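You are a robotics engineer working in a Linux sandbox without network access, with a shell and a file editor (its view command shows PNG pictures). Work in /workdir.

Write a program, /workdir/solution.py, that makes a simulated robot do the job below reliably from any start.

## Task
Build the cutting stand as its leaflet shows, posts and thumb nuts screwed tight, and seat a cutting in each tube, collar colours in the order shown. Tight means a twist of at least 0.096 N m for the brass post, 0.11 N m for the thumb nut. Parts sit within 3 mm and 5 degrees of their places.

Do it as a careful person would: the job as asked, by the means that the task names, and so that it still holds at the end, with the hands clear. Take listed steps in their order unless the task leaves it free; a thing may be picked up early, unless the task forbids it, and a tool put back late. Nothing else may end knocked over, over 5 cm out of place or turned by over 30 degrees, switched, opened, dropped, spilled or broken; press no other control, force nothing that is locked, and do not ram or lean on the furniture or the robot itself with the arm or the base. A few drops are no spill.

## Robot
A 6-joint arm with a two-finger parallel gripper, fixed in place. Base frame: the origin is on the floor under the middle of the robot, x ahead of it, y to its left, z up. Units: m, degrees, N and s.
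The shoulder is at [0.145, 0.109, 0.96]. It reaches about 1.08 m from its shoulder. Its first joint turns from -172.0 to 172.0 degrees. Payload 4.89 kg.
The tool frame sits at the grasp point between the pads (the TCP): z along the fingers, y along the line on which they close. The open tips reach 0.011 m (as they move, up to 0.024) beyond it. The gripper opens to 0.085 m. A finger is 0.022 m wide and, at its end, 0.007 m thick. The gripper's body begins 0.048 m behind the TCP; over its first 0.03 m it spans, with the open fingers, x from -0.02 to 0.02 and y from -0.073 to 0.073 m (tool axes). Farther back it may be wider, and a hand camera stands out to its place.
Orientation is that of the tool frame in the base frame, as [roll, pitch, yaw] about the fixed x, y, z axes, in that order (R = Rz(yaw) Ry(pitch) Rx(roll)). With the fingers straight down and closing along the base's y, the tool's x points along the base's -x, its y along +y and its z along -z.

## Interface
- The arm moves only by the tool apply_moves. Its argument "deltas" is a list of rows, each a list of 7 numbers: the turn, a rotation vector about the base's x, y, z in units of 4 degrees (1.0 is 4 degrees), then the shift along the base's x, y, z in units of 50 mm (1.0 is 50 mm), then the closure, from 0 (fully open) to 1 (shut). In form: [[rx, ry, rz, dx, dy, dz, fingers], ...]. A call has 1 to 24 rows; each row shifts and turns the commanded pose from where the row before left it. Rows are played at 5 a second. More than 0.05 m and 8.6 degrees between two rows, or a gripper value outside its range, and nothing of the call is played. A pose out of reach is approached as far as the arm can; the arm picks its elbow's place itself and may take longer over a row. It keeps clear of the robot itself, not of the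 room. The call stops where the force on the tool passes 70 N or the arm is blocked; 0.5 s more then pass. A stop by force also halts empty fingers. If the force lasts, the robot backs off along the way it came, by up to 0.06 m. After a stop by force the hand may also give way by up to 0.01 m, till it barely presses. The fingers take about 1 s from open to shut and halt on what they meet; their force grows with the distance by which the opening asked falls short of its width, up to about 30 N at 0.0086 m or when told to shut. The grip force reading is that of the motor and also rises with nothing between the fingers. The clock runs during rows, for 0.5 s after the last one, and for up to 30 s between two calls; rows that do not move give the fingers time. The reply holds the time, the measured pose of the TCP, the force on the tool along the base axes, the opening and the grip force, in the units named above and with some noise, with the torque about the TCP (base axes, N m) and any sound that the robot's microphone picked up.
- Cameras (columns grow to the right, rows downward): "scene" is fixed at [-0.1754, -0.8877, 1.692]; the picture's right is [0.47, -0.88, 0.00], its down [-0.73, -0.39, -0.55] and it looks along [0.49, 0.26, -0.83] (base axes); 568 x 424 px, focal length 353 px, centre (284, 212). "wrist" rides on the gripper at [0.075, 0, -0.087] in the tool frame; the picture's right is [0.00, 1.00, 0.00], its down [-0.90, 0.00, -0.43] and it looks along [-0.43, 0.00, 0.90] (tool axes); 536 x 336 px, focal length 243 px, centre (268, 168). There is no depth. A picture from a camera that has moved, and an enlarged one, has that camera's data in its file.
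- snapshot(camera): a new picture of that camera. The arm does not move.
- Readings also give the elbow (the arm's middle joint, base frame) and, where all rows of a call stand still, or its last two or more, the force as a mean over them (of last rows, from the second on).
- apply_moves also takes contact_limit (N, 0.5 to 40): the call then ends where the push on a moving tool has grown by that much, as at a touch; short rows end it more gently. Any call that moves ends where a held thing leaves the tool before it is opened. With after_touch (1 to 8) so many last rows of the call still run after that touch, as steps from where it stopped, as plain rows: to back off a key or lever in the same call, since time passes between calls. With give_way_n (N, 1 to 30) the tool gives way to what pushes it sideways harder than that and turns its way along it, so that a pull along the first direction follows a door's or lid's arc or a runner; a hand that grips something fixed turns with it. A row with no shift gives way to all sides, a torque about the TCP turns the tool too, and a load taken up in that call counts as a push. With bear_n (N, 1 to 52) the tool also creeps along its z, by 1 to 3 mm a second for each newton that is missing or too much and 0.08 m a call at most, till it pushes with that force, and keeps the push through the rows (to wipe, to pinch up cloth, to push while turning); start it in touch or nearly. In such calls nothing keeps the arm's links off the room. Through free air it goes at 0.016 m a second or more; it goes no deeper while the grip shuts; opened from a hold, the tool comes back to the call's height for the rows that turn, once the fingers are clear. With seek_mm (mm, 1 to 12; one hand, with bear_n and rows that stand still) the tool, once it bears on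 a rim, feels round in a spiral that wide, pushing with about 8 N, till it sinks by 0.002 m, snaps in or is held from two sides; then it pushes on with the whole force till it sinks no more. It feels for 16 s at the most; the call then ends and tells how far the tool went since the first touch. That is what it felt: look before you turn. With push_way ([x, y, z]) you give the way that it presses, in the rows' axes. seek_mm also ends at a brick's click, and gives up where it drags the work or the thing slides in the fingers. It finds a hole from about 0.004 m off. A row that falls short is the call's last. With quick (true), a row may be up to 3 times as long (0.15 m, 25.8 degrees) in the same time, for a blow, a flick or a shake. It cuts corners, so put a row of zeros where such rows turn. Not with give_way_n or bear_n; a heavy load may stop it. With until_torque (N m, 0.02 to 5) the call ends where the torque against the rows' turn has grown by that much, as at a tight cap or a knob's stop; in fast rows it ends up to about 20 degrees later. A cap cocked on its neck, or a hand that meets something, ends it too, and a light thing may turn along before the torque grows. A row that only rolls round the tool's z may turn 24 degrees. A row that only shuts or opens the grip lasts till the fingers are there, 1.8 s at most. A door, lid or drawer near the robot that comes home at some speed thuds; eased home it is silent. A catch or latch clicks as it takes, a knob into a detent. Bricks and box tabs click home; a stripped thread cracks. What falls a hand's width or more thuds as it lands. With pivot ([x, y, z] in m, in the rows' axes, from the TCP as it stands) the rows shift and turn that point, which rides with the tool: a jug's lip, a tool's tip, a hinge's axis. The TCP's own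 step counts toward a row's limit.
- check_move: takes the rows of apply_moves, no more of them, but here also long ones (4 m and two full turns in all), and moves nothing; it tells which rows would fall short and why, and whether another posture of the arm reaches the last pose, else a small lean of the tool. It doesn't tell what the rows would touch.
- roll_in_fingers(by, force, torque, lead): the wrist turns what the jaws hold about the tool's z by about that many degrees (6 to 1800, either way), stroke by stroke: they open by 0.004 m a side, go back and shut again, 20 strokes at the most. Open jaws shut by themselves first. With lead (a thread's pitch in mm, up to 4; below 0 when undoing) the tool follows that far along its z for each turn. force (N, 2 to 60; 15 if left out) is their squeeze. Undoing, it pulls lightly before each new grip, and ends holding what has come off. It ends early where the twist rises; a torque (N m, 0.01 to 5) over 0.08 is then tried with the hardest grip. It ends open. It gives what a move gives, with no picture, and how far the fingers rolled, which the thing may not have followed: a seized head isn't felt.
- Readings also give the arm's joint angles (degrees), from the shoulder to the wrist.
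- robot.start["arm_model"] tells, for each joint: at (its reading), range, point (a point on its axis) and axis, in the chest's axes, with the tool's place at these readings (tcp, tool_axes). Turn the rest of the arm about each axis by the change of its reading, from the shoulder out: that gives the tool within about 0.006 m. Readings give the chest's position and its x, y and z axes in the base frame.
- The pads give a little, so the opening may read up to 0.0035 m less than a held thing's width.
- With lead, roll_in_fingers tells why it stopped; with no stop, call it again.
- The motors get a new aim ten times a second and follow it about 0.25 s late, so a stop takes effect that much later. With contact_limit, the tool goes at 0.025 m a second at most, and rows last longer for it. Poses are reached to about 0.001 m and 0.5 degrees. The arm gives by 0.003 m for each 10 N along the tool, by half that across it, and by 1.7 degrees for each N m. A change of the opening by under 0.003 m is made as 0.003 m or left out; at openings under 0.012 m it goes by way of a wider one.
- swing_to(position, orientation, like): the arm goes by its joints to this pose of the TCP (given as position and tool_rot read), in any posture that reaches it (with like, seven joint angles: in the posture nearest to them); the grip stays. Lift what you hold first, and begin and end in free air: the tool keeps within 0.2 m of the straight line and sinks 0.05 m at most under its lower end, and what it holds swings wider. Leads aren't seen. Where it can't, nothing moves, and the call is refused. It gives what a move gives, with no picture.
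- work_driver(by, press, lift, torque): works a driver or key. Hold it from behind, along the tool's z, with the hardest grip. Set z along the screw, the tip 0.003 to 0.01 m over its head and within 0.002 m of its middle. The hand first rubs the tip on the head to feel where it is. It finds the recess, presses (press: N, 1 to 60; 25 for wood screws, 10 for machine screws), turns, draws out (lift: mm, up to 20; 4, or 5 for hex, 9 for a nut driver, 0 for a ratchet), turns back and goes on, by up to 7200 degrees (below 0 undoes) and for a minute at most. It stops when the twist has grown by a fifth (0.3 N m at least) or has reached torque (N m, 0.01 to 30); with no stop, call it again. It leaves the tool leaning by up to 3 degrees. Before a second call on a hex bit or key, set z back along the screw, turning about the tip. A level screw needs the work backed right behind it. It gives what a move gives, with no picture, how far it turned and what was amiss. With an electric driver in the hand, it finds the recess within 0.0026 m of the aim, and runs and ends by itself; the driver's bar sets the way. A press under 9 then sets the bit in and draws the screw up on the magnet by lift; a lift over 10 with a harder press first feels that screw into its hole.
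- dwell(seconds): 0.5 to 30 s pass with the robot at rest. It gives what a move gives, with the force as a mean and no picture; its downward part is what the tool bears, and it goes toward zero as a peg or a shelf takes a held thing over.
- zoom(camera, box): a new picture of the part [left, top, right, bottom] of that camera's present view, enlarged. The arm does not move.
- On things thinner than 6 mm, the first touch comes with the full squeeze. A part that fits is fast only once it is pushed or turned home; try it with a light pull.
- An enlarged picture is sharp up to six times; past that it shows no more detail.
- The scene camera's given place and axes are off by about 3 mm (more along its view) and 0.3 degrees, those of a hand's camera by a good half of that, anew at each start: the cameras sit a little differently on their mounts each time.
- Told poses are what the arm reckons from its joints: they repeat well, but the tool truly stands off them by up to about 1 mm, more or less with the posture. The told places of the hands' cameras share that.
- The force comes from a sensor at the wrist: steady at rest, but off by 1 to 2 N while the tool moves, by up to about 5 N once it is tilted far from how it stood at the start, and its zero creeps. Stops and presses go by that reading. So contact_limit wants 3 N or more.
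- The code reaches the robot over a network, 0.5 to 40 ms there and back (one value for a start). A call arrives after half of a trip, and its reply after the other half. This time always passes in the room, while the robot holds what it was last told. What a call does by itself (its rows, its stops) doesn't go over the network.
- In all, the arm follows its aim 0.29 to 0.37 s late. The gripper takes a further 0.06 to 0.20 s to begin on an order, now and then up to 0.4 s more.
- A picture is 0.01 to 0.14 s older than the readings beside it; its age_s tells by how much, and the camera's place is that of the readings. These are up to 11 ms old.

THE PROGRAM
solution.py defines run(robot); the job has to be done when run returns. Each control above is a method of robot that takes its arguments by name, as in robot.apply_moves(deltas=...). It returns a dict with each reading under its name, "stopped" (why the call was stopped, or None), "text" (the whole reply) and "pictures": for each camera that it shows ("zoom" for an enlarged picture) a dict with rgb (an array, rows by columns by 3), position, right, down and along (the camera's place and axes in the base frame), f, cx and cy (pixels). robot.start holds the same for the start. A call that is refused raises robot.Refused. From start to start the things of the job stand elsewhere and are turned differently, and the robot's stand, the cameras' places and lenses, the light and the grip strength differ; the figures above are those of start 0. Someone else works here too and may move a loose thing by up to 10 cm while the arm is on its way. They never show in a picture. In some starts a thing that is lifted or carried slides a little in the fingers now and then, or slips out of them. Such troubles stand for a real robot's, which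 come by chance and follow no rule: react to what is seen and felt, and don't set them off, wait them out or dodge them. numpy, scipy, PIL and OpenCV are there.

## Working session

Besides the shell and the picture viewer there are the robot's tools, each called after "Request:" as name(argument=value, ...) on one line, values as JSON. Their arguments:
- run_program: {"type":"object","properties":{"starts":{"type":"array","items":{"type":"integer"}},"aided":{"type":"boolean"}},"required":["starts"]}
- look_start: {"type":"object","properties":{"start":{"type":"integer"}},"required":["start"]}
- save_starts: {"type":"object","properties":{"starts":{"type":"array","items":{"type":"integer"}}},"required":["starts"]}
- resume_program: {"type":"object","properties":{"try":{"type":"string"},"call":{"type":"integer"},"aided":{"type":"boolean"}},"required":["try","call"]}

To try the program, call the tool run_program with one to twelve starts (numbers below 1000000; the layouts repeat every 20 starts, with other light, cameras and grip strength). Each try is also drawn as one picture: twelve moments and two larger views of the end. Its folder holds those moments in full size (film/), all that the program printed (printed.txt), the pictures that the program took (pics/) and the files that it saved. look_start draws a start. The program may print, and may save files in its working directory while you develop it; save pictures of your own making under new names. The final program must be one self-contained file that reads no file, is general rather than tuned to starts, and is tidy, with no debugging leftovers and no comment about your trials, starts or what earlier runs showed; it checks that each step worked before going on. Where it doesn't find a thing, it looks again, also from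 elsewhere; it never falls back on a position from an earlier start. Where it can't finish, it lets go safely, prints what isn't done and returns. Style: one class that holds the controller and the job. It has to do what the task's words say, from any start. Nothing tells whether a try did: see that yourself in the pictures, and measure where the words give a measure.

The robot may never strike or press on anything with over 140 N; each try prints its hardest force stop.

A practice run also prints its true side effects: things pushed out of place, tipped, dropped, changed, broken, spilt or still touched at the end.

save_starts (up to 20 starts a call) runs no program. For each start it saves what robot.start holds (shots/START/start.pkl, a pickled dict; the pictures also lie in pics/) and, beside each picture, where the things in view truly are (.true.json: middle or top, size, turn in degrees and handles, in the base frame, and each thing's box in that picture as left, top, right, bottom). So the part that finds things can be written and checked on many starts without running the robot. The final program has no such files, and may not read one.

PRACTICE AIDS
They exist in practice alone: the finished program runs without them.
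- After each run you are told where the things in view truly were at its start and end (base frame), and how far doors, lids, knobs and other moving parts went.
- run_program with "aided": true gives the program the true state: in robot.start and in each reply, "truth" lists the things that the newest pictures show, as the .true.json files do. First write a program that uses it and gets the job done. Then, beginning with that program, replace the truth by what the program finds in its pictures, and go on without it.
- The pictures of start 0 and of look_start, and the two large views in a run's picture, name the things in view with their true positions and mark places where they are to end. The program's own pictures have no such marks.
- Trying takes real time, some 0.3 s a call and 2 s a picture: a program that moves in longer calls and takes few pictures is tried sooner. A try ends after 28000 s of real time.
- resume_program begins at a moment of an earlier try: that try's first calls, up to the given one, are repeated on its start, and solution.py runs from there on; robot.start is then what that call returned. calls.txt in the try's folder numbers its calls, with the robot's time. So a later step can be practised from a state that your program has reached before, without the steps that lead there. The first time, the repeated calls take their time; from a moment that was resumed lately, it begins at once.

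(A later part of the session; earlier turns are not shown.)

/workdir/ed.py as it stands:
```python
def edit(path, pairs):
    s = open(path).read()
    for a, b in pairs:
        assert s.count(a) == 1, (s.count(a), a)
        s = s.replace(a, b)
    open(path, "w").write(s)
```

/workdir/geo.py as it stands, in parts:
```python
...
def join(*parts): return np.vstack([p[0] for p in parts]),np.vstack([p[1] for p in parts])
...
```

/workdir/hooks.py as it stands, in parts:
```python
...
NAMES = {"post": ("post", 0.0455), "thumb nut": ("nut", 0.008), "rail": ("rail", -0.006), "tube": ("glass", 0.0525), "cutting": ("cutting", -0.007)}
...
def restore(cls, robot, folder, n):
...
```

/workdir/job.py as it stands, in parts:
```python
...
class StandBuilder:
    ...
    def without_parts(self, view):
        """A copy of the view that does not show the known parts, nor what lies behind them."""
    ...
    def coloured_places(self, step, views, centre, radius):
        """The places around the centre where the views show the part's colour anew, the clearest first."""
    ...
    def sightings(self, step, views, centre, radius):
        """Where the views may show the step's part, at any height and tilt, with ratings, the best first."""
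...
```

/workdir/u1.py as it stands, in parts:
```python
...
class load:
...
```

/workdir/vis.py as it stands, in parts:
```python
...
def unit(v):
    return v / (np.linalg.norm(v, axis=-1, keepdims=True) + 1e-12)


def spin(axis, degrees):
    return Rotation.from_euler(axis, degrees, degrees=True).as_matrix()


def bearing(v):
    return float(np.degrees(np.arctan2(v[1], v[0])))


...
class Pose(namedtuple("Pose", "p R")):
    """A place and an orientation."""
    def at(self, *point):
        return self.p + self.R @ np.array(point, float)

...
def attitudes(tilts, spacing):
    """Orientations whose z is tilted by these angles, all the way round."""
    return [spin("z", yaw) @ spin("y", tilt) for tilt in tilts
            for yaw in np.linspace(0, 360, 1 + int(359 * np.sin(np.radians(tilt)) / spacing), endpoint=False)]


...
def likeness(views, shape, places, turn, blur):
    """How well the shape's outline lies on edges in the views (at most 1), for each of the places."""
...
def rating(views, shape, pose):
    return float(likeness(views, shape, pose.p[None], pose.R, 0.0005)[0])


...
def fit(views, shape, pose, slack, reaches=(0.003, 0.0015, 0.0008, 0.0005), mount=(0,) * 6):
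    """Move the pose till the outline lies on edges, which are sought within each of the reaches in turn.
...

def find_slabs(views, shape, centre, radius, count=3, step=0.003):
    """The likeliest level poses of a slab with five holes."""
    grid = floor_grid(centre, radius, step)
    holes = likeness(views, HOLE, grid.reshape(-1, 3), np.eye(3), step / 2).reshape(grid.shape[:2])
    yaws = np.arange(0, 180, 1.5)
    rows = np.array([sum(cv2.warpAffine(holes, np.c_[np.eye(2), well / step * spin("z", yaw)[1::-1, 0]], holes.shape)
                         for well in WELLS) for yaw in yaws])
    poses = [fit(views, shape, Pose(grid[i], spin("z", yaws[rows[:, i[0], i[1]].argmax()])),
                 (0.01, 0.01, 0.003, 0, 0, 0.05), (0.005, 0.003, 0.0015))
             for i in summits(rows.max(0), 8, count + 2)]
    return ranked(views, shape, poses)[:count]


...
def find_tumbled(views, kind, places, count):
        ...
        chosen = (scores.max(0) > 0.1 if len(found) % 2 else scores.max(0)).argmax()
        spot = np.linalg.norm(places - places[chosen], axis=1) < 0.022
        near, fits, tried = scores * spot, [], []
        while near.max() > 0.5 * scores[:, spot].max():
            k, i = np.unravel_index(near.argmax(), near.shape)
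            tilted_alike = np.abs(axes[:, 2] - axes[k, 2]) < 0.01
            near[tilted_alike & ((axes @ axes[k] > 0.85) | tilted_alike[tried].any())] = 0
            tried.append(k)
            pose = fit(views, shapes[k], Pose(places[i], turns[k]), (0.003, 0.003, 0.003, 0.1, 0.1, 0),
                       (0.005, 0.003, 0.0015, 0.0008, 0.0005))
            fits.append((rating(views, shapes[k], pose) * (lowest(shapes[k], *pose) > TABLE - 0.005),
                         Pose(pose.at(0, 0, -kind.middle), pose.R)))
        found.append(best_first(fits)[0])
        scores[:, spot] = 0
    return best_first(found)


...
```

```bash
cd /workdir && sed -n 520,830p job.py
```

```text
    # Taking a part

    def grasps(self, step, pose):
        """The poses in which the hand can take the part and also put it in its place, the plainest first."""
        kind, azimuth = step.kind, self.azimuth(pose.p)
        if kind is RAIL:
            ways = [(pose.yaw + flip, sign * lean, x) for lean in range(0, 36, 5)
                    for x in (0, -0.025, 0.025, -0.05, 0.05) for flip, sign in product((180, 0), (1, -1))]
        elif kind is CUTTING:
            ways = [(pose.yaw + flip, sign * lean, 0) for lean in range(0, 16, 3)
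                    for flip, sign in product((90, -90), (1, -1))]
        else:
            ways = [(azimuth + (0, 60, -60)[self.misses % 3], 0, 0)]
            ways += [(azimuth + flip, lean * sign, 0) for lean in range(0, 31, 4) for flip, sign in ((0, 1), (150, -1))]
        for heading, lean, x in ways:
            turn = tool(heading, lean)
            tips = pose.at(x, 0, kind.tips + PAD * abs(turn[2, 0]))
            hand = Pose(tips - TIP * turn[:, 2], turn)
            if (self.feasible(hand) and self.feasible(hand.raised(max(kind.lift, kind.high - kind.tips + 0.012)))
                    and self.placings(step, hand.inverse().times(pose))):
                yield hand

    def refine(self, views, kind, pose):
        """The pose close to this one that suits all the views best, with its rating in the last of them."""
        if kind is RAIL:
            pose = fit(views, kind.shape, pose, (0.003, 0.003, 0, 0, 0, 0.02))
        elif found := find_upright(views, kind.shape, pose.p, 0.008, 1, 0.001):
            pose = Pose(found[0][1].p, pose.R)
        return rating(views[-1:], kind.shape, pose), pose

    def take(self, step, guess):
        """Look closely at the part, close the fingers on it and lift it; tells whether they hold it."""
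        kind, headings = step.kind, self.azimuth(guess.p) + np.array([50, 0, -50, -100])
        if kind is CUTTING:
            guess = Pose(guess.p, spin("z", self.base.yaw if self.on_stand(guess.p) else self.row))
            headings = guess.yaw + np.array([0, 180, 90, -90])
        self.fingers = closure(kind.width + (0.012 if kind is CUTTING else 0.02))
        views = self.look(guess.p + kind.high / 2 * UP, headings, 0.22, 22, 0.17 if kind is RAIL else 0.06)
        found = self.search(views, kind, guess.p, 0.2 if kind is RAIL else 0.026, step.colour) if views else []
        self.note("close", kind, *(found[0] if found else ()))
        if not found or found[0][0] < kind.sure or kind is NUT and upended(views, found[0][1]):
            return False
        seen = found[0][1] if kind is RAIL else Pose(found[0][1].p, guess.R)
        hand, drop = next(self.grasps(step, seen), None), kind.high - kind.tips + 0.01
        if hand is None or not self.travel(hand.raised(drop), 2):
            return False
        score, pose = self.refine(views + [self.close_up(kind, seen)], kind, seen)
        self.note("over", kind, score, pose)
        if score < kind.sure - 0.08 or not self.seize(kind, pose, pose.times(seen.inverse().times(hand)), drop):
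            return False
        self.shift(kind.lift * UP, rest=2)
        self.check_hold()
        return True

    def seize(self, kind, pose, hand, drop):
        """Come down by drop to this pose of the hand and close on the part; tells whether the fingers hold it."""
        self.settle(hand.raised(drop))
        touched = self.feel(hand.p[2])
        if not touched or self.hand.p[2] < hand.p[2] + (0.009 if kind is RAIL else 0.004):
            self.settle(self.hand.raised(0.001) if touched else hand)
            inside = self.hand.inverse().times(pose)
            width = self.grip(SQUEEZE if kind is CUTTING else 0)
            self.note("grip", kind, width, self.reply["finger_force"], self.reply["ft_force"])
            if self.reply["finger_force"] > 3 if kind is CUTTING else abs(width - kind.width) < 0.003:
                off_centre = inside.at(0, 0, kind.tips)[1]
                self.held, self.source = (kind, Pose(inside.p - (0, off_centre, 0), inside.R)), pose
                self.waiting = [item for item in self.waiting if np.linalg.norm(item[1].p - pose.p) > 0.02]
                return True
            self.grip(kind.width + 0.012)
        self.note("missed", kind, self.hand.p, self.reply["ft_force"], self.reply["torque"])
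        self.misses += 1
        self.shift(drop * UP)
        return False

    def shows_leaves(self, view, pose):
        stem = np.array([pose.at(0, 0, z) + y * self.hand.R[:, 1] for y in (-0.003, 0, 0.003)
                         for z in np.linspace(0.03, 0.05, 12)])
        tints = np.vstack([tint(colours([view], stem), self.white), np.ones((1, 3))]).astype(np.float32)
        hue, strength, _ = cv2.cvtColor(tints[None], cv2.COLOR_RGB2HSV)[0].T
        return np.mean((strength > 0.3) & (np.abs(hue - 32) > 26)) > 0.33

    def check_hold(self):
        """Make sure that the part is still in the fingers, follow it if it has slid in them, and return the view."""
        kind, inside = self.held
        pose = self.hand.times(inside)
        loose = kind is CUTTING and self.reply["finger_force"] < 2.5
        half = max(kind.high / 2, 0.028) * (2 if loose or inside.tilt < STEEP else 1)
        view = self.picture(pose.at(0, 0, kind.high / 2), 0.17 if kind is RAIL else half)
        if self.reply["grip_width"] < 0.003 or loose and not self.shows_leaves(view, pose):
            self.note("lost", kind, self.reply["grip_width"])
            self.held = None
            raise Slipped
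        axis, across = pose.R[:, 2], self.hand.R[:, int(abs(inside.R[1, 2]) < 0.5)]
        pads = Pose(pose.at(0, 0, kind.tips + 0.006), np.c_[np.cross(across, axis), across, axis])
        shape = SQUEEZED_COLLAR if kind is CUTTING and not loose else kind.shape
        shape = Shape(shape.edges - (0, 0, kind.tips + 0.006, 0, 0, 0), shape.round)
        same = rating([view], shape, fit([view], shape, pads, (0.0005, 0.0005, 0.0005, 0, 0, 0), (0.0015, 0.0007)))
        score, moved = find_slid(view, shape, pads, 0.04 if loose else kind.slide, 12 if kind is RAIL else 0)
        change = pads.inverse().times(moved)
        self.note("held", kind, same, score, change.p * 1000, float(np.degrees(change.R[0, 2])), "ADOPT" if score > max(same + 0.12, 0.5) and (abs(change.p[2]) > 0.002 or abs(change.R[0, 2]) > 0.025) else "-", pose)
        if score > max(same + 0.12, 0.5) and (abs(change.p[2]) > 0.002 or abs(change.R[0, 2]) > 0.025):
            self.held = kind, self.hand.inverse().times(moved.times(pads.inverse().times(pose)))
        return view

    def follow_foot(self, views):
        """Follow the held tube if these views show that its foot has swung about the fingers."""
        kind, inside = self.held
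        axis, side = inside.R[:, 2], np.array([0, 1, 0])
        shifts = np.array([x * np.cross(side, axis) + y * side
                           for x in np.linspace(-0.016, 0.016, 81) for y in np.linspace(-0.003, 0.003, 13)])
        scores = np.mean([likeness([view], TUBE_FOOT, view.carrier.p + (inside.p + shifts) @ view.carrier.R.T,
                                   view.carrier.R @ inside.R, 0.0005) for view in views], 0)
        shift = shifts[scores.argmax()]
        self.note("foot", float(scores.max()), (shift * 1000).round(1), float(scores[np.linalg.norm(shifts, axis=1) < 0.002].max()))
        if scores.max() > max(0.45, scores[np.linalg.norm(shifts, axis=1) < 0.002].max() + 0.08):
            swing = Rotation.from_rotvec(np.cross(shift, axis) / (kind.tips + 0.006)).as_matrix()
            self.held = kind, Pose(inside.p + shift, swing @ inside.R)

    def fetch(self, step):
        """Take the step's part from where it waits, or else from wherever new looks show it."""
        for attempt in range(4):
            stock = self.candidates(step.kind, step.colour)
            while stock:
                if self.take(step, stock.pop(0)):
                    return
            if attempt and self.rescue(step, self.survey_views, self.middle, 0.55):
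                return
            self.survey()
        raise Unfinished(f"the {title(step)} could not be picked up")

    def let_go(self, kind):
        self.held = None
        self.grip(kind.width + (0.008 if kind is CUTTING else 0.014))
        self.shift(-(kind.high - kind.tips + 0.015) * self.hand.R[:, 2], rest=2)

    def lay_down(self, pose):
        """Lower the held part into this pose and let it go."""
        kind, inside = self.held
        hand = pose.times(inside.inverse())
        self.travel(hand.raised(0.14))
        if not self.feel(hand.p[2] + 0.01):
            self.feel(hand.p[2] - 0.005, 3, 0.0015)
        self.let_go(kind)

    # Finding a fallen part

    def without_parts(self, view):
        """A copy of the view that does not show the known parts, nor what lies behind them."""
        view = copy(view)
        for kind, pose in self.parts():
            rim = (kind.corners if kind is RAIL else
                   np.vstack([arc(kind.width / 2 + 0.002, z)[:, :3] for z in (0, 2 * kind.middle)]))
            rim = pose.p + rim @ pose.R.T
            view.hide(rim, view.eye[2] - rim[:, 2].max())
        return view

    def occupied(self, points):
        """Whether a known part stands at the points."""
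        return distances(points, [(pose, (kind.width / 2, kind.width / 2, kind.high))
                                  for kind, pose in self.parts() if kind is not RAIL]) < 0.006

    def vacated(self, points):
        """Whether a part has been taken away from the points."""
        return distances(points, [(pose, (0.025, 0.025, kind.high)) for kind, pose in self.homes
                                  if kind is not RAIL and not self.occupied(pose.p[None])]) < 0

    def coloured_places(self, step, views, centre, radius):
        """The places around the centre where the views show the part's colour anew, the clearest first."""
        wanted = TINTS[step.colour or ("glass" if step.kind is TUBE else "brass")]
        grid = np.array([floor_grid(np.r_[centre[:2], TABLE + z], radius, 0.004)
                         for z in np.arange(0.009, 0.135, 0.006)])
        now, before = (patchiness(pictures, self.white, wanted, grid) for pictures in (views, self.first_views))
        best = np.argsort(-now)[:60000]
        places = grid.reshape(-1, 3)[best]
        places = places[np.argsort(1.5 * before[best].clip(0) * ~self.vacated(places) - now[best])]
        sheet = (places - self.leaflet.p) @ self.leaflet.R
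        free = (np.abs(sheet[:, 0]) > 0.21) | (sheet[:, 2] > 0.006)
        return places[free & self.amid_things(places, 0.25)][:1000 + int(8000 * radius)]

    def has_fallen(self, views, step, pose, score):
        """Whether this sighting is no known part, has the part's colour and was not there at first."""
        kind, middle = step.kind, Pose(pose.at(0, 0, step.kind.middle), pose.R)
        before = rating(self.first_views, kind.centred(pose.R), middle)
        return ((before < 0.55 * score or self.vacated(middle.p[None])) and not self.occupied(middle.p[None])
                and self.has_colour(views, kind, pose, step.colour))

    def sightings(self, step, views, centre, radius):
        """Where the views may show the step's part, at any height and tilt, with ratings, the best first."""
        kind = step.kind
        if kind is RAIL:
            guesses = [pose for z in (0.012, 0.03, 0.05, 0.075, 0.104)
                       for _, pose in find_slabs(views, kind.shape, np.r_[centre[:2], TABLE + z], radius + 0.15, 1)]
            slack, reaches = (0.005, 0.005, 0.01, 0.05, 0.1, 0.03), (0.012, 0.008, 0.005, 0.003, 0.0015, 0.0008)
            return ranked(views, kind.shape, [fit(views, kind.shape, guess, slack, reaches) for guess in guesses])
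        views = [self.without_parts(view) for view in views]
        places = self.coloured_places(step, views, centre, radius)
        if kind is POST:
            places = np.vstack([places, places[places[:, 2] > TABLE + 0.06] - kind.middle * UP])
        found = find_tumbled(views, kind, places, 2 + int(24 * radius))
        return [(score, pose) for score, pose in found if self.has_fallen(views, step, pose, score)]

    def examine(self, step, guess):
        """The pose of the step's part from close looks near the guess, or None if it is not there."""
        kind = step.kind
        centre = guess.at(0, 0, kind.middle)
        self.fingers = 0.0
        views = self.look_round(centre, 0.22, 0.19 if kind is RAIL else 0.03 + 0.45 * (kind.high - kind.low))
        found = self.sightings(step, views, centre, 0.04) if len(views) > 1 else []
        self.note("examined", kind, *(found[0] if found else ()))
        if not found or found[0][0] < {POST: 0.6, RAIL: 0.6, TUBE: 0.42}.get(kind, 0.5):
            return None
        pose = found[0][1]
        if kind is NUT:
            return upended(views, pose) or pose
        if kind is TUBE and pose.tilt > 45:
            self.note("ends", mouth_rating(views, pose), mouth_rating(views, pose.flipped(kind.middle)))
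            return max(pose, pose.flipped(kind.middle), key=lambda tube: mouth_rating(views, tube))
        return pose

    # Getting a fallen part back

    def open_to(self, hand, opening):
        """Whether the hand can come straight down to this pose with its fingers this far open."""
        return (self.feasible(hand) and self.feasible(hand.raised(0.08))
                and all(self.clearance(hand.raised(z), opening) > 0 for z in (0, 0.03, 0.06)))

    def holds(self, kind, pose, leans, spots=()):
        """The poses in which the hand can close on the fallen part at these spots of its length.

        Without spots, the part's foot is left free to go in. Each comes with the part's pose, turned so that
        the fingers close along its y.
        """
        inverted, opening = pose.tilt > 160, kind.width + 0.012
        floor = max(lowest(kind.fallen, pose.at(0, 0, kind.middle), pose.R), TABLE)
        banks = (0, 12, -12, 22, -22) if spots and abs(pose.tilt - 90) < 25 and kind is not POST else (0,)
        headings = range(0, 360, 30) if inverted else [bearing(pose.R[:, 2])]
        for bank, lean, spot, heading, flip in product(banks, leans, spots or [kind.tips + 0.015], headings, (0, 180)):
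            level = spin("z", heading) @ spin("y", 180 if inverted else pose.tilt)
            part, point = Pose(pose.p, level @ spin("z", bank)), pose.at(0, 0, spot)
            turn = part.R @ level.T @ tool(heading, lean) @ spin("z", flip)
            hand = Pose(point - turn @ (PAD * np.clip(-2 * turn[2, 0], -1, 1), 0, TIP), turn)
            tips = min(hand.at(x, y * (opening / 2 + 0.007), TIP)[2] for x in (-PAD, PAD) for y in (-1, 1))
            depth = min(tips - floor - 0.0015, 0.0135)
            hand = Pose(hand.p + depth * part.R @ level.T @ -UP / np.cos(np.radians(bank)), turn)
            if not spots:
                foot = min(part.inverse().at(*hand.at(x, 0, TIP))[2] for x in (-PAD, PAD))
                hand = Pose(hand.p + (kind.tips - foot) * part.R[:, 2], turn)
            if depth > 0.002 and self.open_to(hand, opening):
                yield hand, part

    def pinches(self, pose):
        """The holds on a lying cutting by the two faces of its collar, just above the stem."""
        for bank, side in product(sorted(range(-36, 37, 6), key=abs) if abs(pose.tilt - 90) < 30 else (), (1, -1)):
            part = Pose(pose.p, spin("ZYZ", [bearing(pose.R[:, 2]), pose.tilt, bank]))
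            hand = part.times(Pose(np.array([-0.0275, 0, 0.002]), np.array([[0, 0, 1], [side, 0, 0], [0, side, 0]])))
            if self.open_to(hand, 0.03):
                yield hand, part

    def final_holds(self, step, pose):
        """The holds on the fallen part with which it can be set upright in its place."""
        if step.kind is RAIL:
            part = Pose(pose.p, spin("ZY", [pose.yaw, -np.degrees(np.arcsin(pose.R[2, 0]))]))
            return ((hand, part) for hand in self.grasps(step, part) if self.clearance(hand.raised(0.008), 0.056) > 0)
        leans = sorted((0, -15, -30, -38, -45, -52), key=lambda lean: max(-lean, abs(pose.tilt + lean)))
        return ((hand, part) for hand, part in self.holds(step.kind, pose, leans)
                if self.placings(step, hand.inverse().times(part)))

    def passing_holds(self, kind, pose):
        """The holds on the fallen part with which it can be laid flat on the table."""
        spots = [kind.middle] + [kind.middle * share for share in (1.6, 0.4) if kind in (POST, TUBE)]
        holds = chain(self.holds(kind, pose, (0, -15, 15, -30, 30, -45, 45), spots),
                      self.pinches(pose) if kind is CUTTING else ())
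        for hand, part in holds:
            deepest = max(part.inverse().at(*hand.at(x, 0, TIP))[0] for x in (-PAD, PAD))
            if hand.R[:, 2] @ part.R[:, 0] > 0.65 and deepest < kind.width / 2 + 0.007:
                yield hand, part

    def bed(self, step, inside):
        """A pose on the bare table in which a part held like this can be laid for a final hold, or None."""
        kind = step.kind
        lengthwise = np.arange(kind.low - 0.015, kind.high + 0.02, 0.012)
        outskirts = np.array(list(product([0], (-0.022, 0, 0.022), lengthwise)))
        spots = floor_grid(np.r_[self.base.p[:2], TABLE + kind.width / 2], 0.24, 0.02).reshape(-1, 3)
        spots = sorted(spots[self.amid_things(spots, 0.02)], key=lambda spot: np.linalg.norm(spot - self.base.p))
        for spot, heading in product(spots, range(0, 360, 20)):
            turn = spin("z", heading) @ spin("y", 90)
            bed = Pose(spot - kind.middle * turn[:, 2], turn)
            ground, hand = bed.p + outskirts @ turn.T - kind.width / 2 * UP, bed.times(inside.inverse())
            strays = (Pose(bed.at(0, y, z), turn) for y, z in product((-0.005, 0.005), repeat=2))
            if (not any(map(self.on_stand, ground)) and self.open_to(hand.raised(0.008), kind.width + 0.014)
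                    and self.free_table(ground[::2])
                    and all(next(self.final_holds(step, stray), None) for stray in strays)):
                return bed
        return None

    def pick_up(self, kind, hand, part):
        """Take the fallen part with this hold and lift it clear; tells whether the fingers hold it."""
        self.fingers = closure(0.03 if abs(hand.R[:, 1] @ part.R[:, 2]) > 0.9 else kind.width + 0.012)
        if not self.travel(hand.raised(0.15)) or self.feel(hand.p[2] + 0.04) or not self.seize(kind, part, hand, 0.04):
            return False
        if self.shift(0.1 * (part.R[:, 2] if part.tilt < 45 else UP), stride=0.005, contact_limit=8):
            self.play([hand], stride=0.005, contact_limit=5)
            self.let_go(kind)
        return bool(self.held)

    def retrieve(self, step, pose):
        """Take the fallen part near this pose so that it can go into its place; tells whether it is held."""
        kind, failed = step.kind, 0
        for _ in range(6):
            pose = self.examine(step, pose)
```

```bash
cd /workdir && sed -n 830,1100p job.py; cat w2.py; cat v8.py; cat u1.py; cat hooks.py
```

```text
            pose = self.examine(step, pose)
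            if pose is None:
                break
            if kind is not RAIL and pose.tilt < 7:
                self.take(step, Pose(pose.p, np.eye(3)))
            elif (failed < 2 or kind is RAIL) and (holds := list(islice(self.final_holds(step, pose), failed + 1))):
                self.note("final hold", kind, 180 - holds[-1][0].tilt)
                self.pick_up(kind, *holds[-1])
            elif kind is not RAIL and (holds := list(islice(self.passing_holds(kind, pose), failed + 1))):
                hand, part = holds[-1]
                bed = self.bed(step, hand.inverse().times(part))
                self.note("bed", kind, bed and bed.p, bed and bearing(bed.R[:, 2]), 180 - hand.tilt)
                if bed and self.pick_up(kind, hand, part):
                    self.lay_down(bed)
                    pose, failed = bed, 0
                    continue
            else:
                break
            if self.held:
                return True
            failed += 1
        return False

    def rescue(self, step, views, centre, radius):
        """Look for the step's part, however it lies, and take it; tells whether it is held."""
        found = [(score + 0.15 * self.amid_things(pose.p), pose)
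                 for score, pose in self.sightings(step, views, centre, radius) if score > 0.28]
        self.note("sighted", [(round(score, 2), pose.p.round(3), round(pose.tilt)) for score, pose in found])
        guesses, middle = [], (0, 0, step.kind.middle)
        for _, pose in best_first(found):
            if all(np.linalg.norm(pose.at(*middle) - other.at(*middle)) > 0.03 for other in guesses):
                guesses.append(pose)
        return any(self.retrieve(step, pose) for pose in guesses[:4])

    def rescue_near(self, step, point):
        """Take the step's part from around this point, or else look over the whole work area anew."""
        point = np.r_[point[:2], TABLE + 0.03]
        if not self.rescue(step, self.look_round(point, 0.36, 0.21), point, 0.25):
            self.survey()

    # Putting a part in its place

    def placings(self, step, inside, slack=0.0):
        """The poses of the hand that have a part held like this in its seat, the best first."""
        kind, own = step.kind, bearing(inside.R.T[:, 1]) - 90
        yaws = {RAIL: (0, 180), TUBE: (0, 180, 90, -90), CUTTING: (90, -90)}.get(kind, (90, -90, 0, 180))
        steep = inside.tilt < STEEP and kind is not RAIL
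        if steep:
            yaws = [side + aside for aside in (0, 15, -15, 30, -30, 45, -45) for side in (90, -90) if inside.tilt > 124]
        hands = [self.seat(step).turned(yaw - own).times(inside.inverse()) for yaw in yaws]
        hands = [hand for hand in hands if all(self.feasible(hand.raised(z), slack) for z in (0, kind.entry + 0.022))]
        if steep:
            return [hand for hand in hands if self.clearance(hand) > -slack]
        return sorted(hands[:2], key=lambda hand: abs(self.posture(hand).roll + (70 if kind.thread else 0)))

    def over_seat(self, step):
        hands = self.placings(step, self.held[1], 0.005)
        if not hands:
            raise Unfinished(f"the place of the {title(step)} is out of reach")
        return hands[0]

    def start_thread(self):
        """Turn the held post or nut while pressing it on; tells whether it then withstands a light pull."""
        start = self.hand
        turns = [start.swung(start.times(self.held[1]).p, -8 * k) for k in range(1, 21)]
        turns = list(takewhile(lambda hand: self.feasible(hand) and (hand.tilt > STEEP or self.clearance(hand) > 0),
                               turns))
        self.play([start] * 3 + turns, bear_n=5, give_way_n=1, push_way=[0, 0, -1])
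        height = self.hand.p[2]
        self.feel(height + 0.006, 6, 0.001)
        self.note("started", self.hand.p[2] - height, self.reply["ft_force"], self.reply["joint angles"][-1])
        if self.hand.p[2] < height + 0.002:
            return True
        self.play([hand.raised(0.004) for hand in turns[::-1] + [start]])
        return False

    def insert(self, step):
        """Bring the held part over its place and lower it in; tells whether it went in and bears there."""
        kind, touched = step.kind, False
        self.check_stand()
        views = [self.check_hold()]
        if not self.travel(self.over_seat(step).raised(kind.entry + 0.022), 2):
            return False
        views.append(self.check_hold())
        if kind is TUBE and self.held[1].tilt > STEEP:
            self.follow_foot(views)
        hand = self.over_seat(step)
        down = hand.p[2] + kind.thread
        self.settle(hand.raised(kind.entry + 0.008))
        for attempt in range(4):
            if attempt < 2:
                touched = (self.hand.p[2] > down + 0.016 and self.feel(down + 0.012, 5 + 4 * attempt)
                           or self.feel(down - 0.009, 4 + 4 * attempt, 0.002))
            else:
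                self.play([], 3, bear_n=8, seek_mm=2 * attempt, push_way=[0, 0, -1])
            self.note("lowered", kind, attempt, self.hand.p - hand.p, self.reply["ft_force"], bool(touched))
            height = self.hand.p[2] - down
            if kind is CUTTING and self.reply["finger_force"] < 2.5 and height < 0.02:
                return True
            if not touched or height < (-0.0028 if kind.thread else -0.007):
                break
            if height < (0.0055 if attempt else 0.0018) and (not kind.thread or self.start_thread()):
                return True
        self.shift((hand.p[2] + kind.entry + 0.02 - self.hand.p[2]) * UP)
        self.measure_stand()
        return False

    def is_tight(self):
        """Twist the gripped post or nut a little further; tells whether it resists as it must."""
        for _ in range(14):
            self.play([Pose(self.hand.p, spin("z", -0.6) @ self.hand.R)], 2)
            if self.reply["torque"][2] > TIGHT:
                self.note("twist", self.reply["torque"][2])
                return True
        self.note("twist LOW", self.reply["torque"][2])
        return False

    def screw(self, step):
        """Turn the post or nut that sits on its thread down till it is tight."""
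        kind, seat = step.kind, self.seat(step)
        hand = Pose(seat.raised(kind.tips + TIP + kind.thread).p, tool(bearing(self.hand.R[:, 1]) - 90))
        gripped, self.held = self.held, None
        if not gripped or self.hand.R[2, 2] > -0.9995 or abs(self.hand.p[2] - hand.p[2]) > 0.0025:
            if gripped:
                self.let_go(kind)
            self.fingers = closure(kind.width + 0.014)
            over = hand.raised(kind.high - kind.tips + 0.008)
            if np.linalg.norm(over.p - self.hand.p) > 0.06:
                self.travel(over)
            self.settle(over)
            self.feel(hand.p[2])
        for _ in range(7):
            stopped = self.call("roll_in_fingers", by=1440, force=15, torque=0.2, lead=1.0)
            self.note("rolled", kind, self.reply["fingers rolled"], bool(stopped), self.hand.p - seat.p)
            if stopped and abs(self.grip(0) - kind.width) > 0.003:
                raise Slipped
            if stopped and self.is_tight():
                return
        raise Unfinished(f"the {title(step)} does not come tight")

    def offset(self, step, views):
        """How far from its seat the views show the step's part; infinite if they do not show it there."""
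        kind, seat = step.kind, self.seat(step)
        pose = fit(views, kind.shape, seat, (0.002, 0.002, 0, 0, 0, 0.02 * (kind is RAIL)), (0.002, 0.001, 0.0005))
        found = [(rating(views, kind.shape, pose) * self.has_colour(views, kind, pose, step.colour), pose)]
        if kind is not RAIL:
            near = self.search(views, kind, seat.p, 0.008, step.colour, 0.001)
            found += [(score - 0.06, pose) for score, pose in near]
        score, pose = best_first(found)[0]
        self.note("placed", kind, score, pose, (pose.p - seat.p) * 1000)
        return np.linalg.norm(pose.p - seat.p) if score > (0.47 if kind is CUTTING else 0.38) else np.inf

    def inspect(self, step):
        """Look at the step's seat from several sides; tells the least offset seen."""
        kind, least = step.kind, np.inf
        self.check_stand()
        for heading, slant in product(self.across()[:2], (48, 24)):
            views = self.look(self.seat(step).at(0, 0, kind.middle + 0.02 * (kind is TUBE)),
                              heading + np.array([45, -45, 20, -20]), 0.22, slant, 0.17 if kind is RAIL else 0.055, 2)
            if views:
                least = min(least, self.offset(step, views))
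            if least < IN_PLACE:
                break
        return least

    def verify(self, step, view):
        """The offset of the step's part from its seat, with more looks if this view leaves a doubt."""
        offset = self.offset(step, [view])
        return offset if offset < IN_PLACE else self.inspect(step)

    def finish(self, step):
        """Fasten and release the part that has gone into its seat; tells whether it sits as it should."""
        if step.kind.thread:
            self.screw(step)
        self.let_go(step.kind)
        offset = self.verify(step, self.close_up(step.kind, self.seat(step)))
        if offset < IN_PLACE:
            return True
        if step.kind.thread:
            raise Unfinished(f"the {title(step)} is tight but not seen in its place")
        if offset == np.inf or not self.take(step, self.seat(step)):
            self.rescue_near(step, self.seat(step).p)
        return False

    def recover(self, step):
        """After a slip: go on with the part if it is still held, else look where it may have come down.

        Tells whether it has dropped into its seat.
        """
        if self.held:
            self.play([], 3)
            if not step.kind.thread and np.linalg.norm(self.hand.times(self.held[1]).p - self.seat(step).p) < 0.006:
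                return True
            self.check_hold()
            if self.placings(step, self.held[1], 0.005):
                return False
            self.lay_down(self.source)
        self.fingers = closure(step.kind.width + 0.02)
        point = self.hand.p
        over_seat, over_source = (np.linalg.norm((point - pose.p)[:2]) < 0.04
                                  for pose in (self.seat(step), self.source))
        if over_seat and self.inspect(step) < np.inf:
            return True
        if not (over_source and self.source.tilt < 1 and self.take(step, self.source)):
            self.rescue_near(step, point)
        return False

    def build_in(self, step):
        """Fetch the step's part, put it in its place and check it, as often as that takes."""
        slipped = False
        for _ in range(14):
            try:
                seated = slipped and self.recover(step)
                slipped = False
                if not seated and not self.held:
                    self.fetch(step)
                if (seated or self.insert(step)) and self.finish(step):
                    self.built.append(step)
                    return
            except Slipped:
                self.note("SLIPPED", step.kind, self.hand.p)
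                slipped = True
        raise Unfinished(f"the {title(step)} does not go into its place")

    # The job

    def build(self):
        self.play([self.eased(self.hand)])
        self.find_base()
        self.find_front()
        cuttings = [Step(CUTTING, x, colour) for x, colour in zip(WELLS, self.read_order())]
        frame = ((POST, STUDS), (RAIL, (0.0,)), (NUT, STUDS), (TUBE, WELLS))
        self.steps = [Step(kind, x, None) for kind, places in frame for x in places] + cuttings
        self.take_stock()
        self.bring_base_within_reach()
        for step in self.steps:
            self.build_in(step)
        view = self.check_stand()
        for step in cuttings:
            if self.verify(step, view) >= IN_PLACE:
                self.built.remove(step)
                self.stock[CUTTING.name, step.colour] = [self.seat(step)]
                self.build_in(step)

    def withdraw(self):
        """Put a held part back where it came from, and take the hand clear."""
        if self.held:
            with suppress(Slipped, Unfinished, self.robot.Refused):
                self.lay_down(self.source)
        self.held = None
        self.grip(self.reply["grip_width"] + 0.012)
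        self.play([self.eased(Pose(np.r_[self.hand.p[:2], z], self.hand.R)) for z in (CLEAR + 0.03, CLEAR + 0.1)
                   if z > self.hand.p[2]])

    def work(self):
        """Do the job; whatever stops it, end with the hand clear and say what is left."""
        try:
            self.build()
            print("The stand is built and the five cuttings are seated.")
        except Exception as trouble:
            self.note("TROUBLE", __import__("traceback").format_exc())
            left = ", ".join(title(step) for step in self.steps if step not in self.built)
            print(f"Not finished: {trouble}. Not done: {left if self.steps else 'everything'}.")
        self.withdraw()
exec(open('u1.py').read())
b = restore(Dev, None, '037_start161', 81)
L = load('037_start161')
step = b.slipped; kind = step.kind
for ns in ((91, 93, 95, 97), (143, 145, 147, 149), (179, 181, 183, 185)):
    views = [L[n] for n in ns]
    vs = [b.without_parts(v) for v in views]
    R = spin("z", -64) @ spin("y", 90); c = np.array([0.357, -0.766, 0.781]) - 0.0105 * R[:, 2]
    p = fit(vs, kind.fallen, Pose(c, R), (0.003, 0.003, 0.003, 0.1, 0.1, 0), (0.005, 0.003, 0.0015, 0.0008, 0.0005))
    print("true", rating(vs, kind.fallen, p), p.p, p.tilt, "coarse", likeness(vs, kind.fallen, p.p[None], p.R, 0.002))
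    places = b.coloured_places(step, vs, c, 0.04)
    d = np.linalg.norm(places - p.p, axis=1); print(len(places), np.sort(d)[:4], np.argsort(d)[:4], places.min(0), places.max(0))
    for tilt in (73, 90, 107):
        T = attitudes((tilt,), 15)
        S = np.array([likeness(vs, kind.fallen, places, t, 0.002) for t in T]); k, i = np.unravel_index(S.argmax(), S.shape)
        q = fit(vs, kind.fallen, Pose(places[i], T[k]), (0.003, 0.003, 0.003, 0.1, 0.1, 0), (0.005, 0.003, 0.0015, 0.0008, 0.0005))
        print(tilt, S.max().round(2), bearing(T[k][:, 2]), ((places[i] - p.p) @ p.R * 1000).round(1), "->", round(rating(vs, kind.fallen, q), 2), ((q.p - p.p) @ p.R * 1000).round(1), round(q.tilt), "near true", S[:, d < 0.005].max(initial=0).round(2))
exec(open('u1.py').read())
import re
def redo(f,which=None):
    L=load(f); S=pickle.load(open(f'runs/{f}/states.pkl','rb'))
    for line in open(f'runs/{f}/log.txt'):
        m=re.match(r'(\d+) \S+ examined (cutting|tube|post|thumb nut)( \S+)?',line)
        if not m or (which and m[2] not in which): continue
        n=int(m[1]); b=restore(Dev,None,f,max(k for k in S if k<=n)); step=b.slipped if b.slipped and b.slipped.kind.name==m[2] else b.steps[len(b.built)]
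        ns=[k for k in L.ns if k<=n][-4:]; V=[L[k] for k in ns if L[k].f==L[ns[-1]].f or abs(L[k].f/L[ns[-1]].f-1)<.35]
        A=np.zeros((3,3)); r=np.zeros(3)
        for v in V:
            d=unit(v.hit(np.array(v.rgb.shape[1::-1])/2,TABLE*UP)-v.eye); M=np.eye(3)-np.outer(d,d); A+=M; r+=M@v.eye
        c=np.linalg.lstsq(A,r,rcond=None)[0]; t0=time.time()
        found=b.sightings(step,V,c,.04); name,h=NAMES[m[2]]
        ts=[t for v in V for t in v.truth if name in t['name']]
        if found and ts:
            s,q=found[0]; t=min(ts,key=lambda t:np.linalg.norm(q.at(0,0,h)-t['centre']))
            print(f,n,m[2],'was',m[3],f"now {s:.2f} tilt {q.tilt:.0f} true {t['tilt']} err {((q.at(0,0,h)-t['centre'])*1000).round(0)} {time.time()-t0:.0f}s",flush=True)
        else: print(f,n,m[2],'was',m[3],'now',found and round(found[0][0],2),flush=True)
for f in sys.argv[1:]: redo(f)
exec(open('vis.py').read()+open('job.py').read()+open('hooks.py').read())
from geo import grid as montage
class load:
    def __init__(s, folder):
        E = pickle.load(open(f'runs/{folder}/views.pkl','rb')); s.m = Pose(*E[-1]['mount']); s.E = {e['n']: e for e in E}; s.white = E[-1].get('white'); s.ns = list(s.E)
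    def __getitem__(s, n):
        e = s.E[n]; v = View(e['pic'], Pose(*e['hand']), s.m, e['w']); v.truth = e['truth']; v.n = n; return v
    def values(s):
        return (s[n] for n in s.E)
def draw(v,shape=None,poses=(),scale=1,col=(0,255,0)):
    im=cv2.resize(v.rgb.copy(),None,fx=scale,fy=scale,interpolation=cv2.INTER_CUBIC)
    for q in poses:
        s=shape
        if not isinstance(q,Pose): s,q=q
        for u in v.project(outline(s,*q,v.eye)[0]):
            if np.all(np.abs(u)<5000):cv2.circle(im,tuple(int(a) for a in ((u+0.5)*scale-0.5)*16),12,col,-1,cv2.LINE_AA,4)
    return im


import sys, pickle, traceback, time
np.set_printoptions(precision=4, suppress=True, linewidth=200)
NAMES = {"post": ("post", 0.0455), "thumb nut": ("nut", 0.008), "rail": ("rail", -0.006), "tube": ("glass", 0.0525), "cutting": ("cutting", -0.007)}


class Dev(StandBuilder):
    def __init__(self, robot):
        self.n = 0; self.truth = []; self.log = open("log.txt", "w", buffering=1); self.views = []; self.states = {}
        super().__init__(robot)

    def call(self, control, **a):
        self.n += 1
        robot, me = self.robot, self
        class Spy:
            def __getattr__(s, name):
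                def f(**a):
                    r = getattr(robot, name)(**a)
                    if r.get("pictures"): me.truth = r.get("truth") or []
                    odd = {k: str(r[k])[:70] for k in ("stopped", "heard", "the tool went since the first touch") if r.get(k)}
                    if "contact_limit" in a and "left" not in odd.get("stopped", "") or name == "roll_in_fingers": odd.pop("stopped", None)
                    if odd or "reach" in r["text"]: print("   !", me.n, name, odd, "REACH" if "reach" in r["text"] else "", r.get("position"), r.get("ft_force"), r.get("grip_width"), file=me.log)
                    return r
                return f
        self.robot = Spy()
        try:
            return super().call(control, **a)
        finally:
            self.robot = robot

    def picture(self, point, half):
        v = super().picture(point, half); v.n = self.n
        self.views.append(dict(n=self.n, pic=self.reply["pictures"]["zoom"], hand=tuple(self.hand), w=self.reply["grip_width"], truth=self.truth, mount=tuple(self.mount),
                               held=self.held and (self.held[0].name, tuple(self.held[1])), base=self.base and tuple(self.base), white=self.white, built=[(s.kind.name, s.x, s.colour) for s in self.built]))
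        return v

    def build_in(self, step):
        self.save()
        super().build_in(step)

    def fetch(self, step):
        if getattr(self, "pending", None):
            self.pending = None
            raise Slipped
        super().fetch(step)

    def insert(self, step):
        if getattr(self, "pending", None):
            self.pending = None
            raise Slipped
        return super().insert(step)

    def recover(self, step):
        self.save(step)
        return super().recover(step)

    def save(self, step=None):
        P = lambda p: p and tuple(p); S = lambda s: (s.kind.name, s.x, s.colour)
        self.states[self.n] = dict(base=P(self.base), leaflet=P(self.leaflet), mount=P(self.mount), source=P(self.source), white=self.white, middle=self.middle, row=self.row, root=self.root, lens=self.lens, fingers=self.fingers,
            steps=[S(s) for s in self.steps], built=[S(s) for s in self.built], homes=[(k.name, P(p)) for k, p in self.homes], waiting=[(k.name, P(p)) for k, p in self.waiting], surveys=self.surveys,
            stock={k: [P(p) for p in v] for k, v in self.stock.items()}, held=self.held and (self.held[0].name, P(self.held[1])), slipped=step and S(step), survey=[v.n for v in self.survey_views], first=[v.n for v in self.first_views], reply={k: v for k, v in self.reply.items() if k not in ("pictures", "truth")})
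        print(self.n, "STATE", len(self.built), "slipped" if step else "", file=self.log)

    def note(self, *items):
        out = []; kind = next((i for i in items if isinstance(i, Kind)), None)
        for i in items:
            if isinstance(i, Kind): out.append(i.name)
            elif isinstance(i, Pose):
                out.append(f"{i.p} yaw {i.yaw:.1f} tilt {i.tilt:.1f}" + (f" way {bearing(i.R[:, 2]):.0f}" if i.tilt > 14 else ""))
                name, h = NAMES[kind.name] if kind else ("base", -0.005)
                ts = [t for t in self.truth if name in t["name"]]
                if ts and items[0] not in ("leaflet", "slide"):
                    c = i.at(0, 0, h); t = min(ts, key=lambda t: np.linalg.norm(c - t["centre"]))
                    e = (c - t['centre']) * 1000
                    if items[0] == "held": e = e @ self.hand.R
                    out.append(f"ERR {e.round(1)} tyaw {t['yaw']} ttilt {t['tilt']}")
                    if items[0] == "held": out.append(f"w {self.reply['grip_width']}")
            elif isinstance(i, float): out.append(f"{i:.3f}")
            elif isinstance(i, np.ndarray) and np.abs(i).max() > 0.3 and items[0] in ("held", "placed", "base"): out.append(str(i.round(1)))
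            else: out.append(str(i))
        print(self.n, self.reply["time"], *out, file=self.log)


KINDS = {k.name: k for k in (POST, NUT, RAIL, TUBE, CUTTING)}


def restore(cls, robot, folder, n):
    st = pickle.load(open(f"/workdir/runs/{folder}/states.pkl", "rb"))[n]
    E = {e["n"]: e for e in pickle.load(open(f"/workdir/runs/{folder}/views.pkl", "rb"))}
    b = cls.__new__(cls); P = lambda p: p and Pose(*p); S = lambda s: Step(KINDS[s[0]], *s[1:])
    b.n = n; b.truth = []; b.log = open("log.txt", "w", buffering=1) if robot else sys.stdout; b.states = {}; b.robot = robot; b.reply = dict(st["reply"]); b.misses = 0
    for k in ("base", "leaflet", "mount", "source"): setattr(b, k, P(st[k]))
    for k in ("white", "middle", "row", "root", "lens", "fingers", "surveys"): setattr(b, k, st[k])
    b.steps, b.built = [S(s) for s in st["steps"]], [S(s) for s in st["built"]]
    b.homes, b.waiting = ([(KINDS[k], P(p)) for k, p in st[key]] for key in ("homes", "waiting"))
    b.stock = {k: [P(p) for p in v] for k, v in st["stock"].items()}; b.held = st["held"] and (KINDS[st["held"][0]], P(st["held"][1]))
    b.views = [E[k] for k in st["survey"]]; b.survey_views = [View(e["pic"], Pose(*e["hand"]), b.mount, e["w"]) for e in b.views]
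    for v, e in zip(b.survey_views, b.views): v.n = e["n"]
    b.first_views = []
    for k in st.get("first", list(E)[:6]):
        e = E[k]; v = View(e["pic"], Pose(*e["hand"]), b.mount, e["w"]); v.n = k; b.first_views.append(v); b.views.append(e)
    b.slipped = st["slipped"] and S(st["slipped"])
    return b


def go(b, job=None):
    try:
        (job or b.work)()
        print(b.n, "calls", b.reply["time"], "s", round(time.process_time()), "cpu")
    except Exception as e:
        traceback.print_exc(file=b.log); print("CRASH", repr(e), len(b.built), b.n)
    b.call("snapshot", camera="scene"); print("TRUTH", [(t["name"], t.get("centre"), t.get("yaw"), t.get("tilt")) for t in b.truth], file=b.log)
    pickle.dump(b.views, open("views.pkl", "wb")); pickle.dump(b.states, open("states.pkl", "wb"))


def run(robot):
    go(Dev(robot))
```

```bash
cd /workdir && cat > w3.py <<'EOF'
exec(open('u1.py').read())
b = restore(Dev, None, '037_start161', 81)
L = load('037_start161')
step = b.slipped; kind = step.kind
def climb(views, shape, pose, step, angle):
    offsets = np.array(list(product((-step, 0, step), repeat=3)))
    for _ in range(8):
        turns = [pose.R @ spin("xy", angles) for angles in product((0, -angle, angle), repeat=2)]
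        scores = np.array([likeness(views, shape, pose.p + offsets, turn, step / 2) for turn in turns])
        k, i = np.unravel_index(scores.argmax(), scores.shape)
        if k == 0 and i == 13: break
        pose = Pose(pose.p + offsets[i], turns[k])
    return pose
SL = (0.003, 0.003, 0.003, 0.1, 0.1, 0)
for ns in ((91, 93, 95, 97), (143, 145, 147, 149), (179, 181, 183, 185)):
    views = [L[n] for n in ns]
    vs = [b.without_parts(v) for v in views]
    R = spin("z", -64) @ spin("y", 90); c = np.array([0.357, -0.766, 0.781]) - 0.0105 * R[:, 2]
    p = fit(vs, kind.fallen, Pose(c, R), SL, (0.005, 0.003, 0.0015, 0.0008, 0.0005))
    print("true", rating(vs, kind.fallen, p), p.p, p.tilt, "coarse", likeness(vs, kind.fallen, p.p[None], p.R, 0.002))
    places = b.coloured_places(step, vs, c, 0.04)
    for tilt in (73, 90, 107):
        T = attitudes((tilt,), 15)
        S = np.array([likeness(vs, kind.fallen, places, t, 0.002) for t in T]); k, i = np.unravel_index(S.argmax(), S.shape)
        s = Pose(places[i], T[k]); out = []
        def rep(name, q, t0): out.append(f"{name} {rating(vs, kind.fallen, q):.2f} {((q.p - p.p) @ p.R * 1000).round(0)} t{q.tilt:.0f} {time.time()-t0:.1f}s")
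        t0=time.time(); rep("old", fit(vs, kind.fallen, s, SL, (0.005, 0.003, 0.0015, 0.0008, 0.0005)), t0)
        t0=time.time(); rep("small", fit(vs, kind.fallen, s, SL, (0.002, 0.0015, 0.0008, 0.0005)), t0)
        t0=time.time(); q = climb(vs, kind.fallen, climb(vs, kind.fallen, s, 0.002, 4), 0.001, 2); rep("climb", fit(vs, kind.fallen, q, SL, (0.0015, 0.0008, 0.0005)), t0)
        print(tilt, S.max().round(2), round(bearing(T[k][:, 2])), " | ".join(out))
EOF
python w3.py; ls runs | tr '\n' ' '; grep -l examined runs/*/log.txt | tr '\n' ' '
```

```text
true 0.7367689701473836 [ 0.3526 -0.7567  0.7817] 90.49339268365598 coarse [0.6773]
73 0.55 -63 old 0.47 [4. 0. 0.] t74 0.2s | small 0.43 [5. 0. 0.] t73 0.1s | climb 0.74 [-0. -0.  0.] t91 0.3s
90 0.62 -60 old 0.45 [ 1. -1.  0.] t86 0.1s | small 0.47 [2. 1. 0.] t88 0.1s | climb 0.74 [0. 0. 0.] t90 0.2s
107 0.57 -63 old 0.51 [-5. -2.  1.] t104 0.2s | small 0.42 [-8. -0. -0.] t107 0.1s | climb 0.57 [-6. -2. -1.] t101 0.2s
true 0.7991050061349141 [ 0.3526 -0.7569  0.7814] 90.24745432674709 coarse [0.7199]
73 0.52 -63 old 0.44 [-1. -1. -0.] t74 0.1s | small 0.42 [-1. -0. -1.] t74 0.1s | climb 0.78 [ 1.  0. -0.] t89 0.3s
90 0.62 -60 old 0.53 [ 0. -0. -1.] t79 0.1s | small 0.46 [-0.  0.  0.] t87 0.1s | climb 0.80 [-0. -0. -0.] t90 0.2s
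107 0.59 -63 old 0.50 [-5. -2.  1.] t106 0.2s | small 0.48 [-6.  0.  1.] t108 0.1s | climb 0.78 [ 1.  0. -0.] t89 0.3s
true 0.833113597073787 [ 0.3525 -0.7565  0.7811] 89.9860442486008 coarse [0.7415]
73 0.54 -63 old 0.46 [-4. -2. -1.] t72 0.2s | small 0.45 [-6. -3. -1.] t75 0.1s | climb 0.83 [-0. -0. -0.] t90 0.3s
90 0.63 -60 old 0.50 [ 0.  1. -0.] t85 0.2s | small 0.53 [ 1.  1. -0.] t88 0.1s | climb 0.83 [-0. -0. -0.] t90 0.2s
107 0.61 -63 old 0.54 [-8. -3. -2.] t100 0.1s | small 0.49 [-9. -4. -1.] t106 0.1s | climb 0.60 [-7. -2. -1.] t101 0.2s
002_start1 003_start16 004_start0 005_start0 006_start16 007_start16 008_start16 009_start16 010_start21 010_start23 010_start25 010_start27 010_start30 010_start35 010_start39 010_start46 011_start20 011_start36 012_start41 012_start42 012_start43 012_start44 012_start45 012_start47 012_start48 012_start59 013_start60 013_start61 013_start62 013_start63 013_start64 013_start65 013_start66 013_start67 013_start68 013_start69 013_start70 013_start79 014_start62 015_start62 016_start62 017_start0 017_start62 018_start66 019_start66 020_start83 020_start85 020_start88 020_start96 021_start85 022_start100 022_start101 022_start102 022_start104 022_start106 022_start107 022_start109 022_start111 022_start114 022_start115 022_start85 022_start99 023_start83 023_start88 024_start83 024_start88 024_start96 025_start120 025_start121 025_start122 025_start123 025_start124 025_start125 025_start126 025_start127 025_start128 025_start129 025_start130 025_start131 026_start126 027_start126 028_start126 029_start132 029_start133 029_start134 029_start135 029_start136 029_start137 029_start138 029_start139 030_start139 031_start139 032_start135 033_start139 034_start140 034_start141 034_start142 034_start143 034_start152 034_start153 034_start154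 034_start155 034_start156 034_start157 034_start158 034_start159 035_start140 036_start153 037_start144 037_start145 037_start146 037_start147 037_start148 037_start149 037_start150 037_start151 037_start160 037_start161 037_start173 037_start174 runs/024_start83/log.txt runs/024_start88/log.txt runs/024_start96/log.txt runs/025_start123/log.txt runs/025_start126/log.txt runs/025_start129/log.txt runs/026_start126/log.txt runs/027_start126/log.txt runs/028_start126/log.txt runs/029_start132/log.txt runs/029_start133/log.txt runs/029_start134/log.txt runs/029_start135/log.txt runs/029_start136/log.txt runs/029_start137/log.txt runs/029_start138/log.txt runs/029_start139/log.txt runs/030_start139/log.txt runs/031_start139/log.txt runs/032_start135/log.txt runs/033_start139/log.txt runs/034_start140/log.txt runs/034_start153/log.txt runs/035_start140/log.txt runs/036_start153/log.txt runs/037_start161/log.txt 
```

```bash
cd /workdir && cat > e.py <<'EOF'
from ed import edit
edit('vis.py', [
('''def find_slabs(views''', '''def climb(views, shape, pose):
    """Shift and tilt a round shape in ever smaller steps for as long as its outline gains by that."""
    for step, angle in ((0.002, 4), (0.001, 2)):
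        shifts = np.array(list(product((0, -step, step), repeat=3)))
        for _ in range(8):
            turns = [pose.R @ spin("xy", angles) for angles in product((0, -angle, angle), repeat=2)]
            scores = np.array([likeness(views, shape, pose.p + shifts, turn, step / 2) for turn in turns])
            k, i = np.unravel_index(scores.argmax(), scores.shape)
            if k == i == 0:
                break
            pose = Pose(pose.p + shifts[i], turns[k])
    return pose


def find_slabs(views'''),
('''            pose = fit(views, shapes[k], Pose(places[i], turns[k]), (0.003, 0.003, 0.003, 0.1, 0.1, 0),
                       (0.005, 0.003, 0.0015, 0.0008, 0.0005))
''', '''            pose = fit(views, shapes[k], climb(views, shapes[k], Pose(places[i], turns[k])),
                       (0.003, 0.003, 0.003, 0.1, 0.1, 0), (0.0015, 0.0008, 0.0005))
''')])
EOF
python e.py && cat > v8.py <<'EOF'
import sys
src = sys.argv.pop(1)
exec(open('u1.py').read().replace("'vis.py'", repr(src)))
import re
def redo(f,which=None):
    L=load(f); S=pickle.load(open(f'runs/{f}/states.pkl','rb'))
    for line in open(f'runs/{f}/log.txt'):
        m=re.match(r'(\d+) \S+ examined (cutting|tube|post|thumb nut)( \S+)?',line)
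        if not m or (which and m[2] not in which): continue
        n=int(m[1]); ks=[k for k in S if k<=n]
        if not ks: continue
        try: b=restore(Dev,None,f,max(ks))
        except Exception as e: print(f,'no restore',repr(e)); return
        step=b.slipped if b.slipped and b.slipped.kind.name==m[2] else b.steps[len(b.built)]
        ns=[k for k in L.ns if k<=n][-4:]; V=[L[k] for k in ns if L[k].f==L[ns[-1]].f or abs(L[k].f/L[ns[-1]].f-1)<.35]
        A=np.zeros((3,3)); r=np.zeros(3)
        for v in V:
            d=unit(v.axes @ np.r_[(np.array(v.rgb.shape[1::-1])/2 - v.centre)/v.f, 1]); M=np.eye(3)-np.outer(d,d); A+=M; r+=M@v.eye
        c=np.linalg.lstsq(A,r,rcond=None)[0]; t0=time.time()
        found=b.sightings(step,V,c,.04); name,h=NAMES[m[2]]
        ts=[t for v in V for t in v.truth if name in t['name']]
        if found and ts:
            s,q=found[0]; t=min(ts,key=lambda t:np.linalg.norm(q.at(0,0,h)-t['centre']))
            print(f[:3]+f[9:],n,m[2][:4],f"{s:.2f} t{q.tilt:.0f}/{t['tilt']:.0f} e{np.linalg.norm(q.at(0,0,h)-t['centre'])*1000:.0f}",flush=True)
        else: print(f[:3]+f[9:],n,m[2][:4],found and round(found[0][0],2),flush=True)
for f in sys.argv[1:]: redo(f)
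EOF
F="029_start132 029_start133 029_start134 029_start135 029_start136 029_start137 029_start138 029_start139 032_start135 033_start139 034_start153 035_start140 036_start153 037_start161"
(timeout 560 python v8.py vis.py $F > new.txt 2>&1 &) ; timeout 560 python v8.py vis_037.py $F > old.txt 2>&1; sleep 15; wc -l old.txt new.txt
```

```text
  59 old.txt
  50 new.txt
 109 total
```

```bash
cd /workdir && sleep 60; paste old.txt <(cut -d' ' -f4- new.txt) | column -t
```

```text
bash: column: command not found
```

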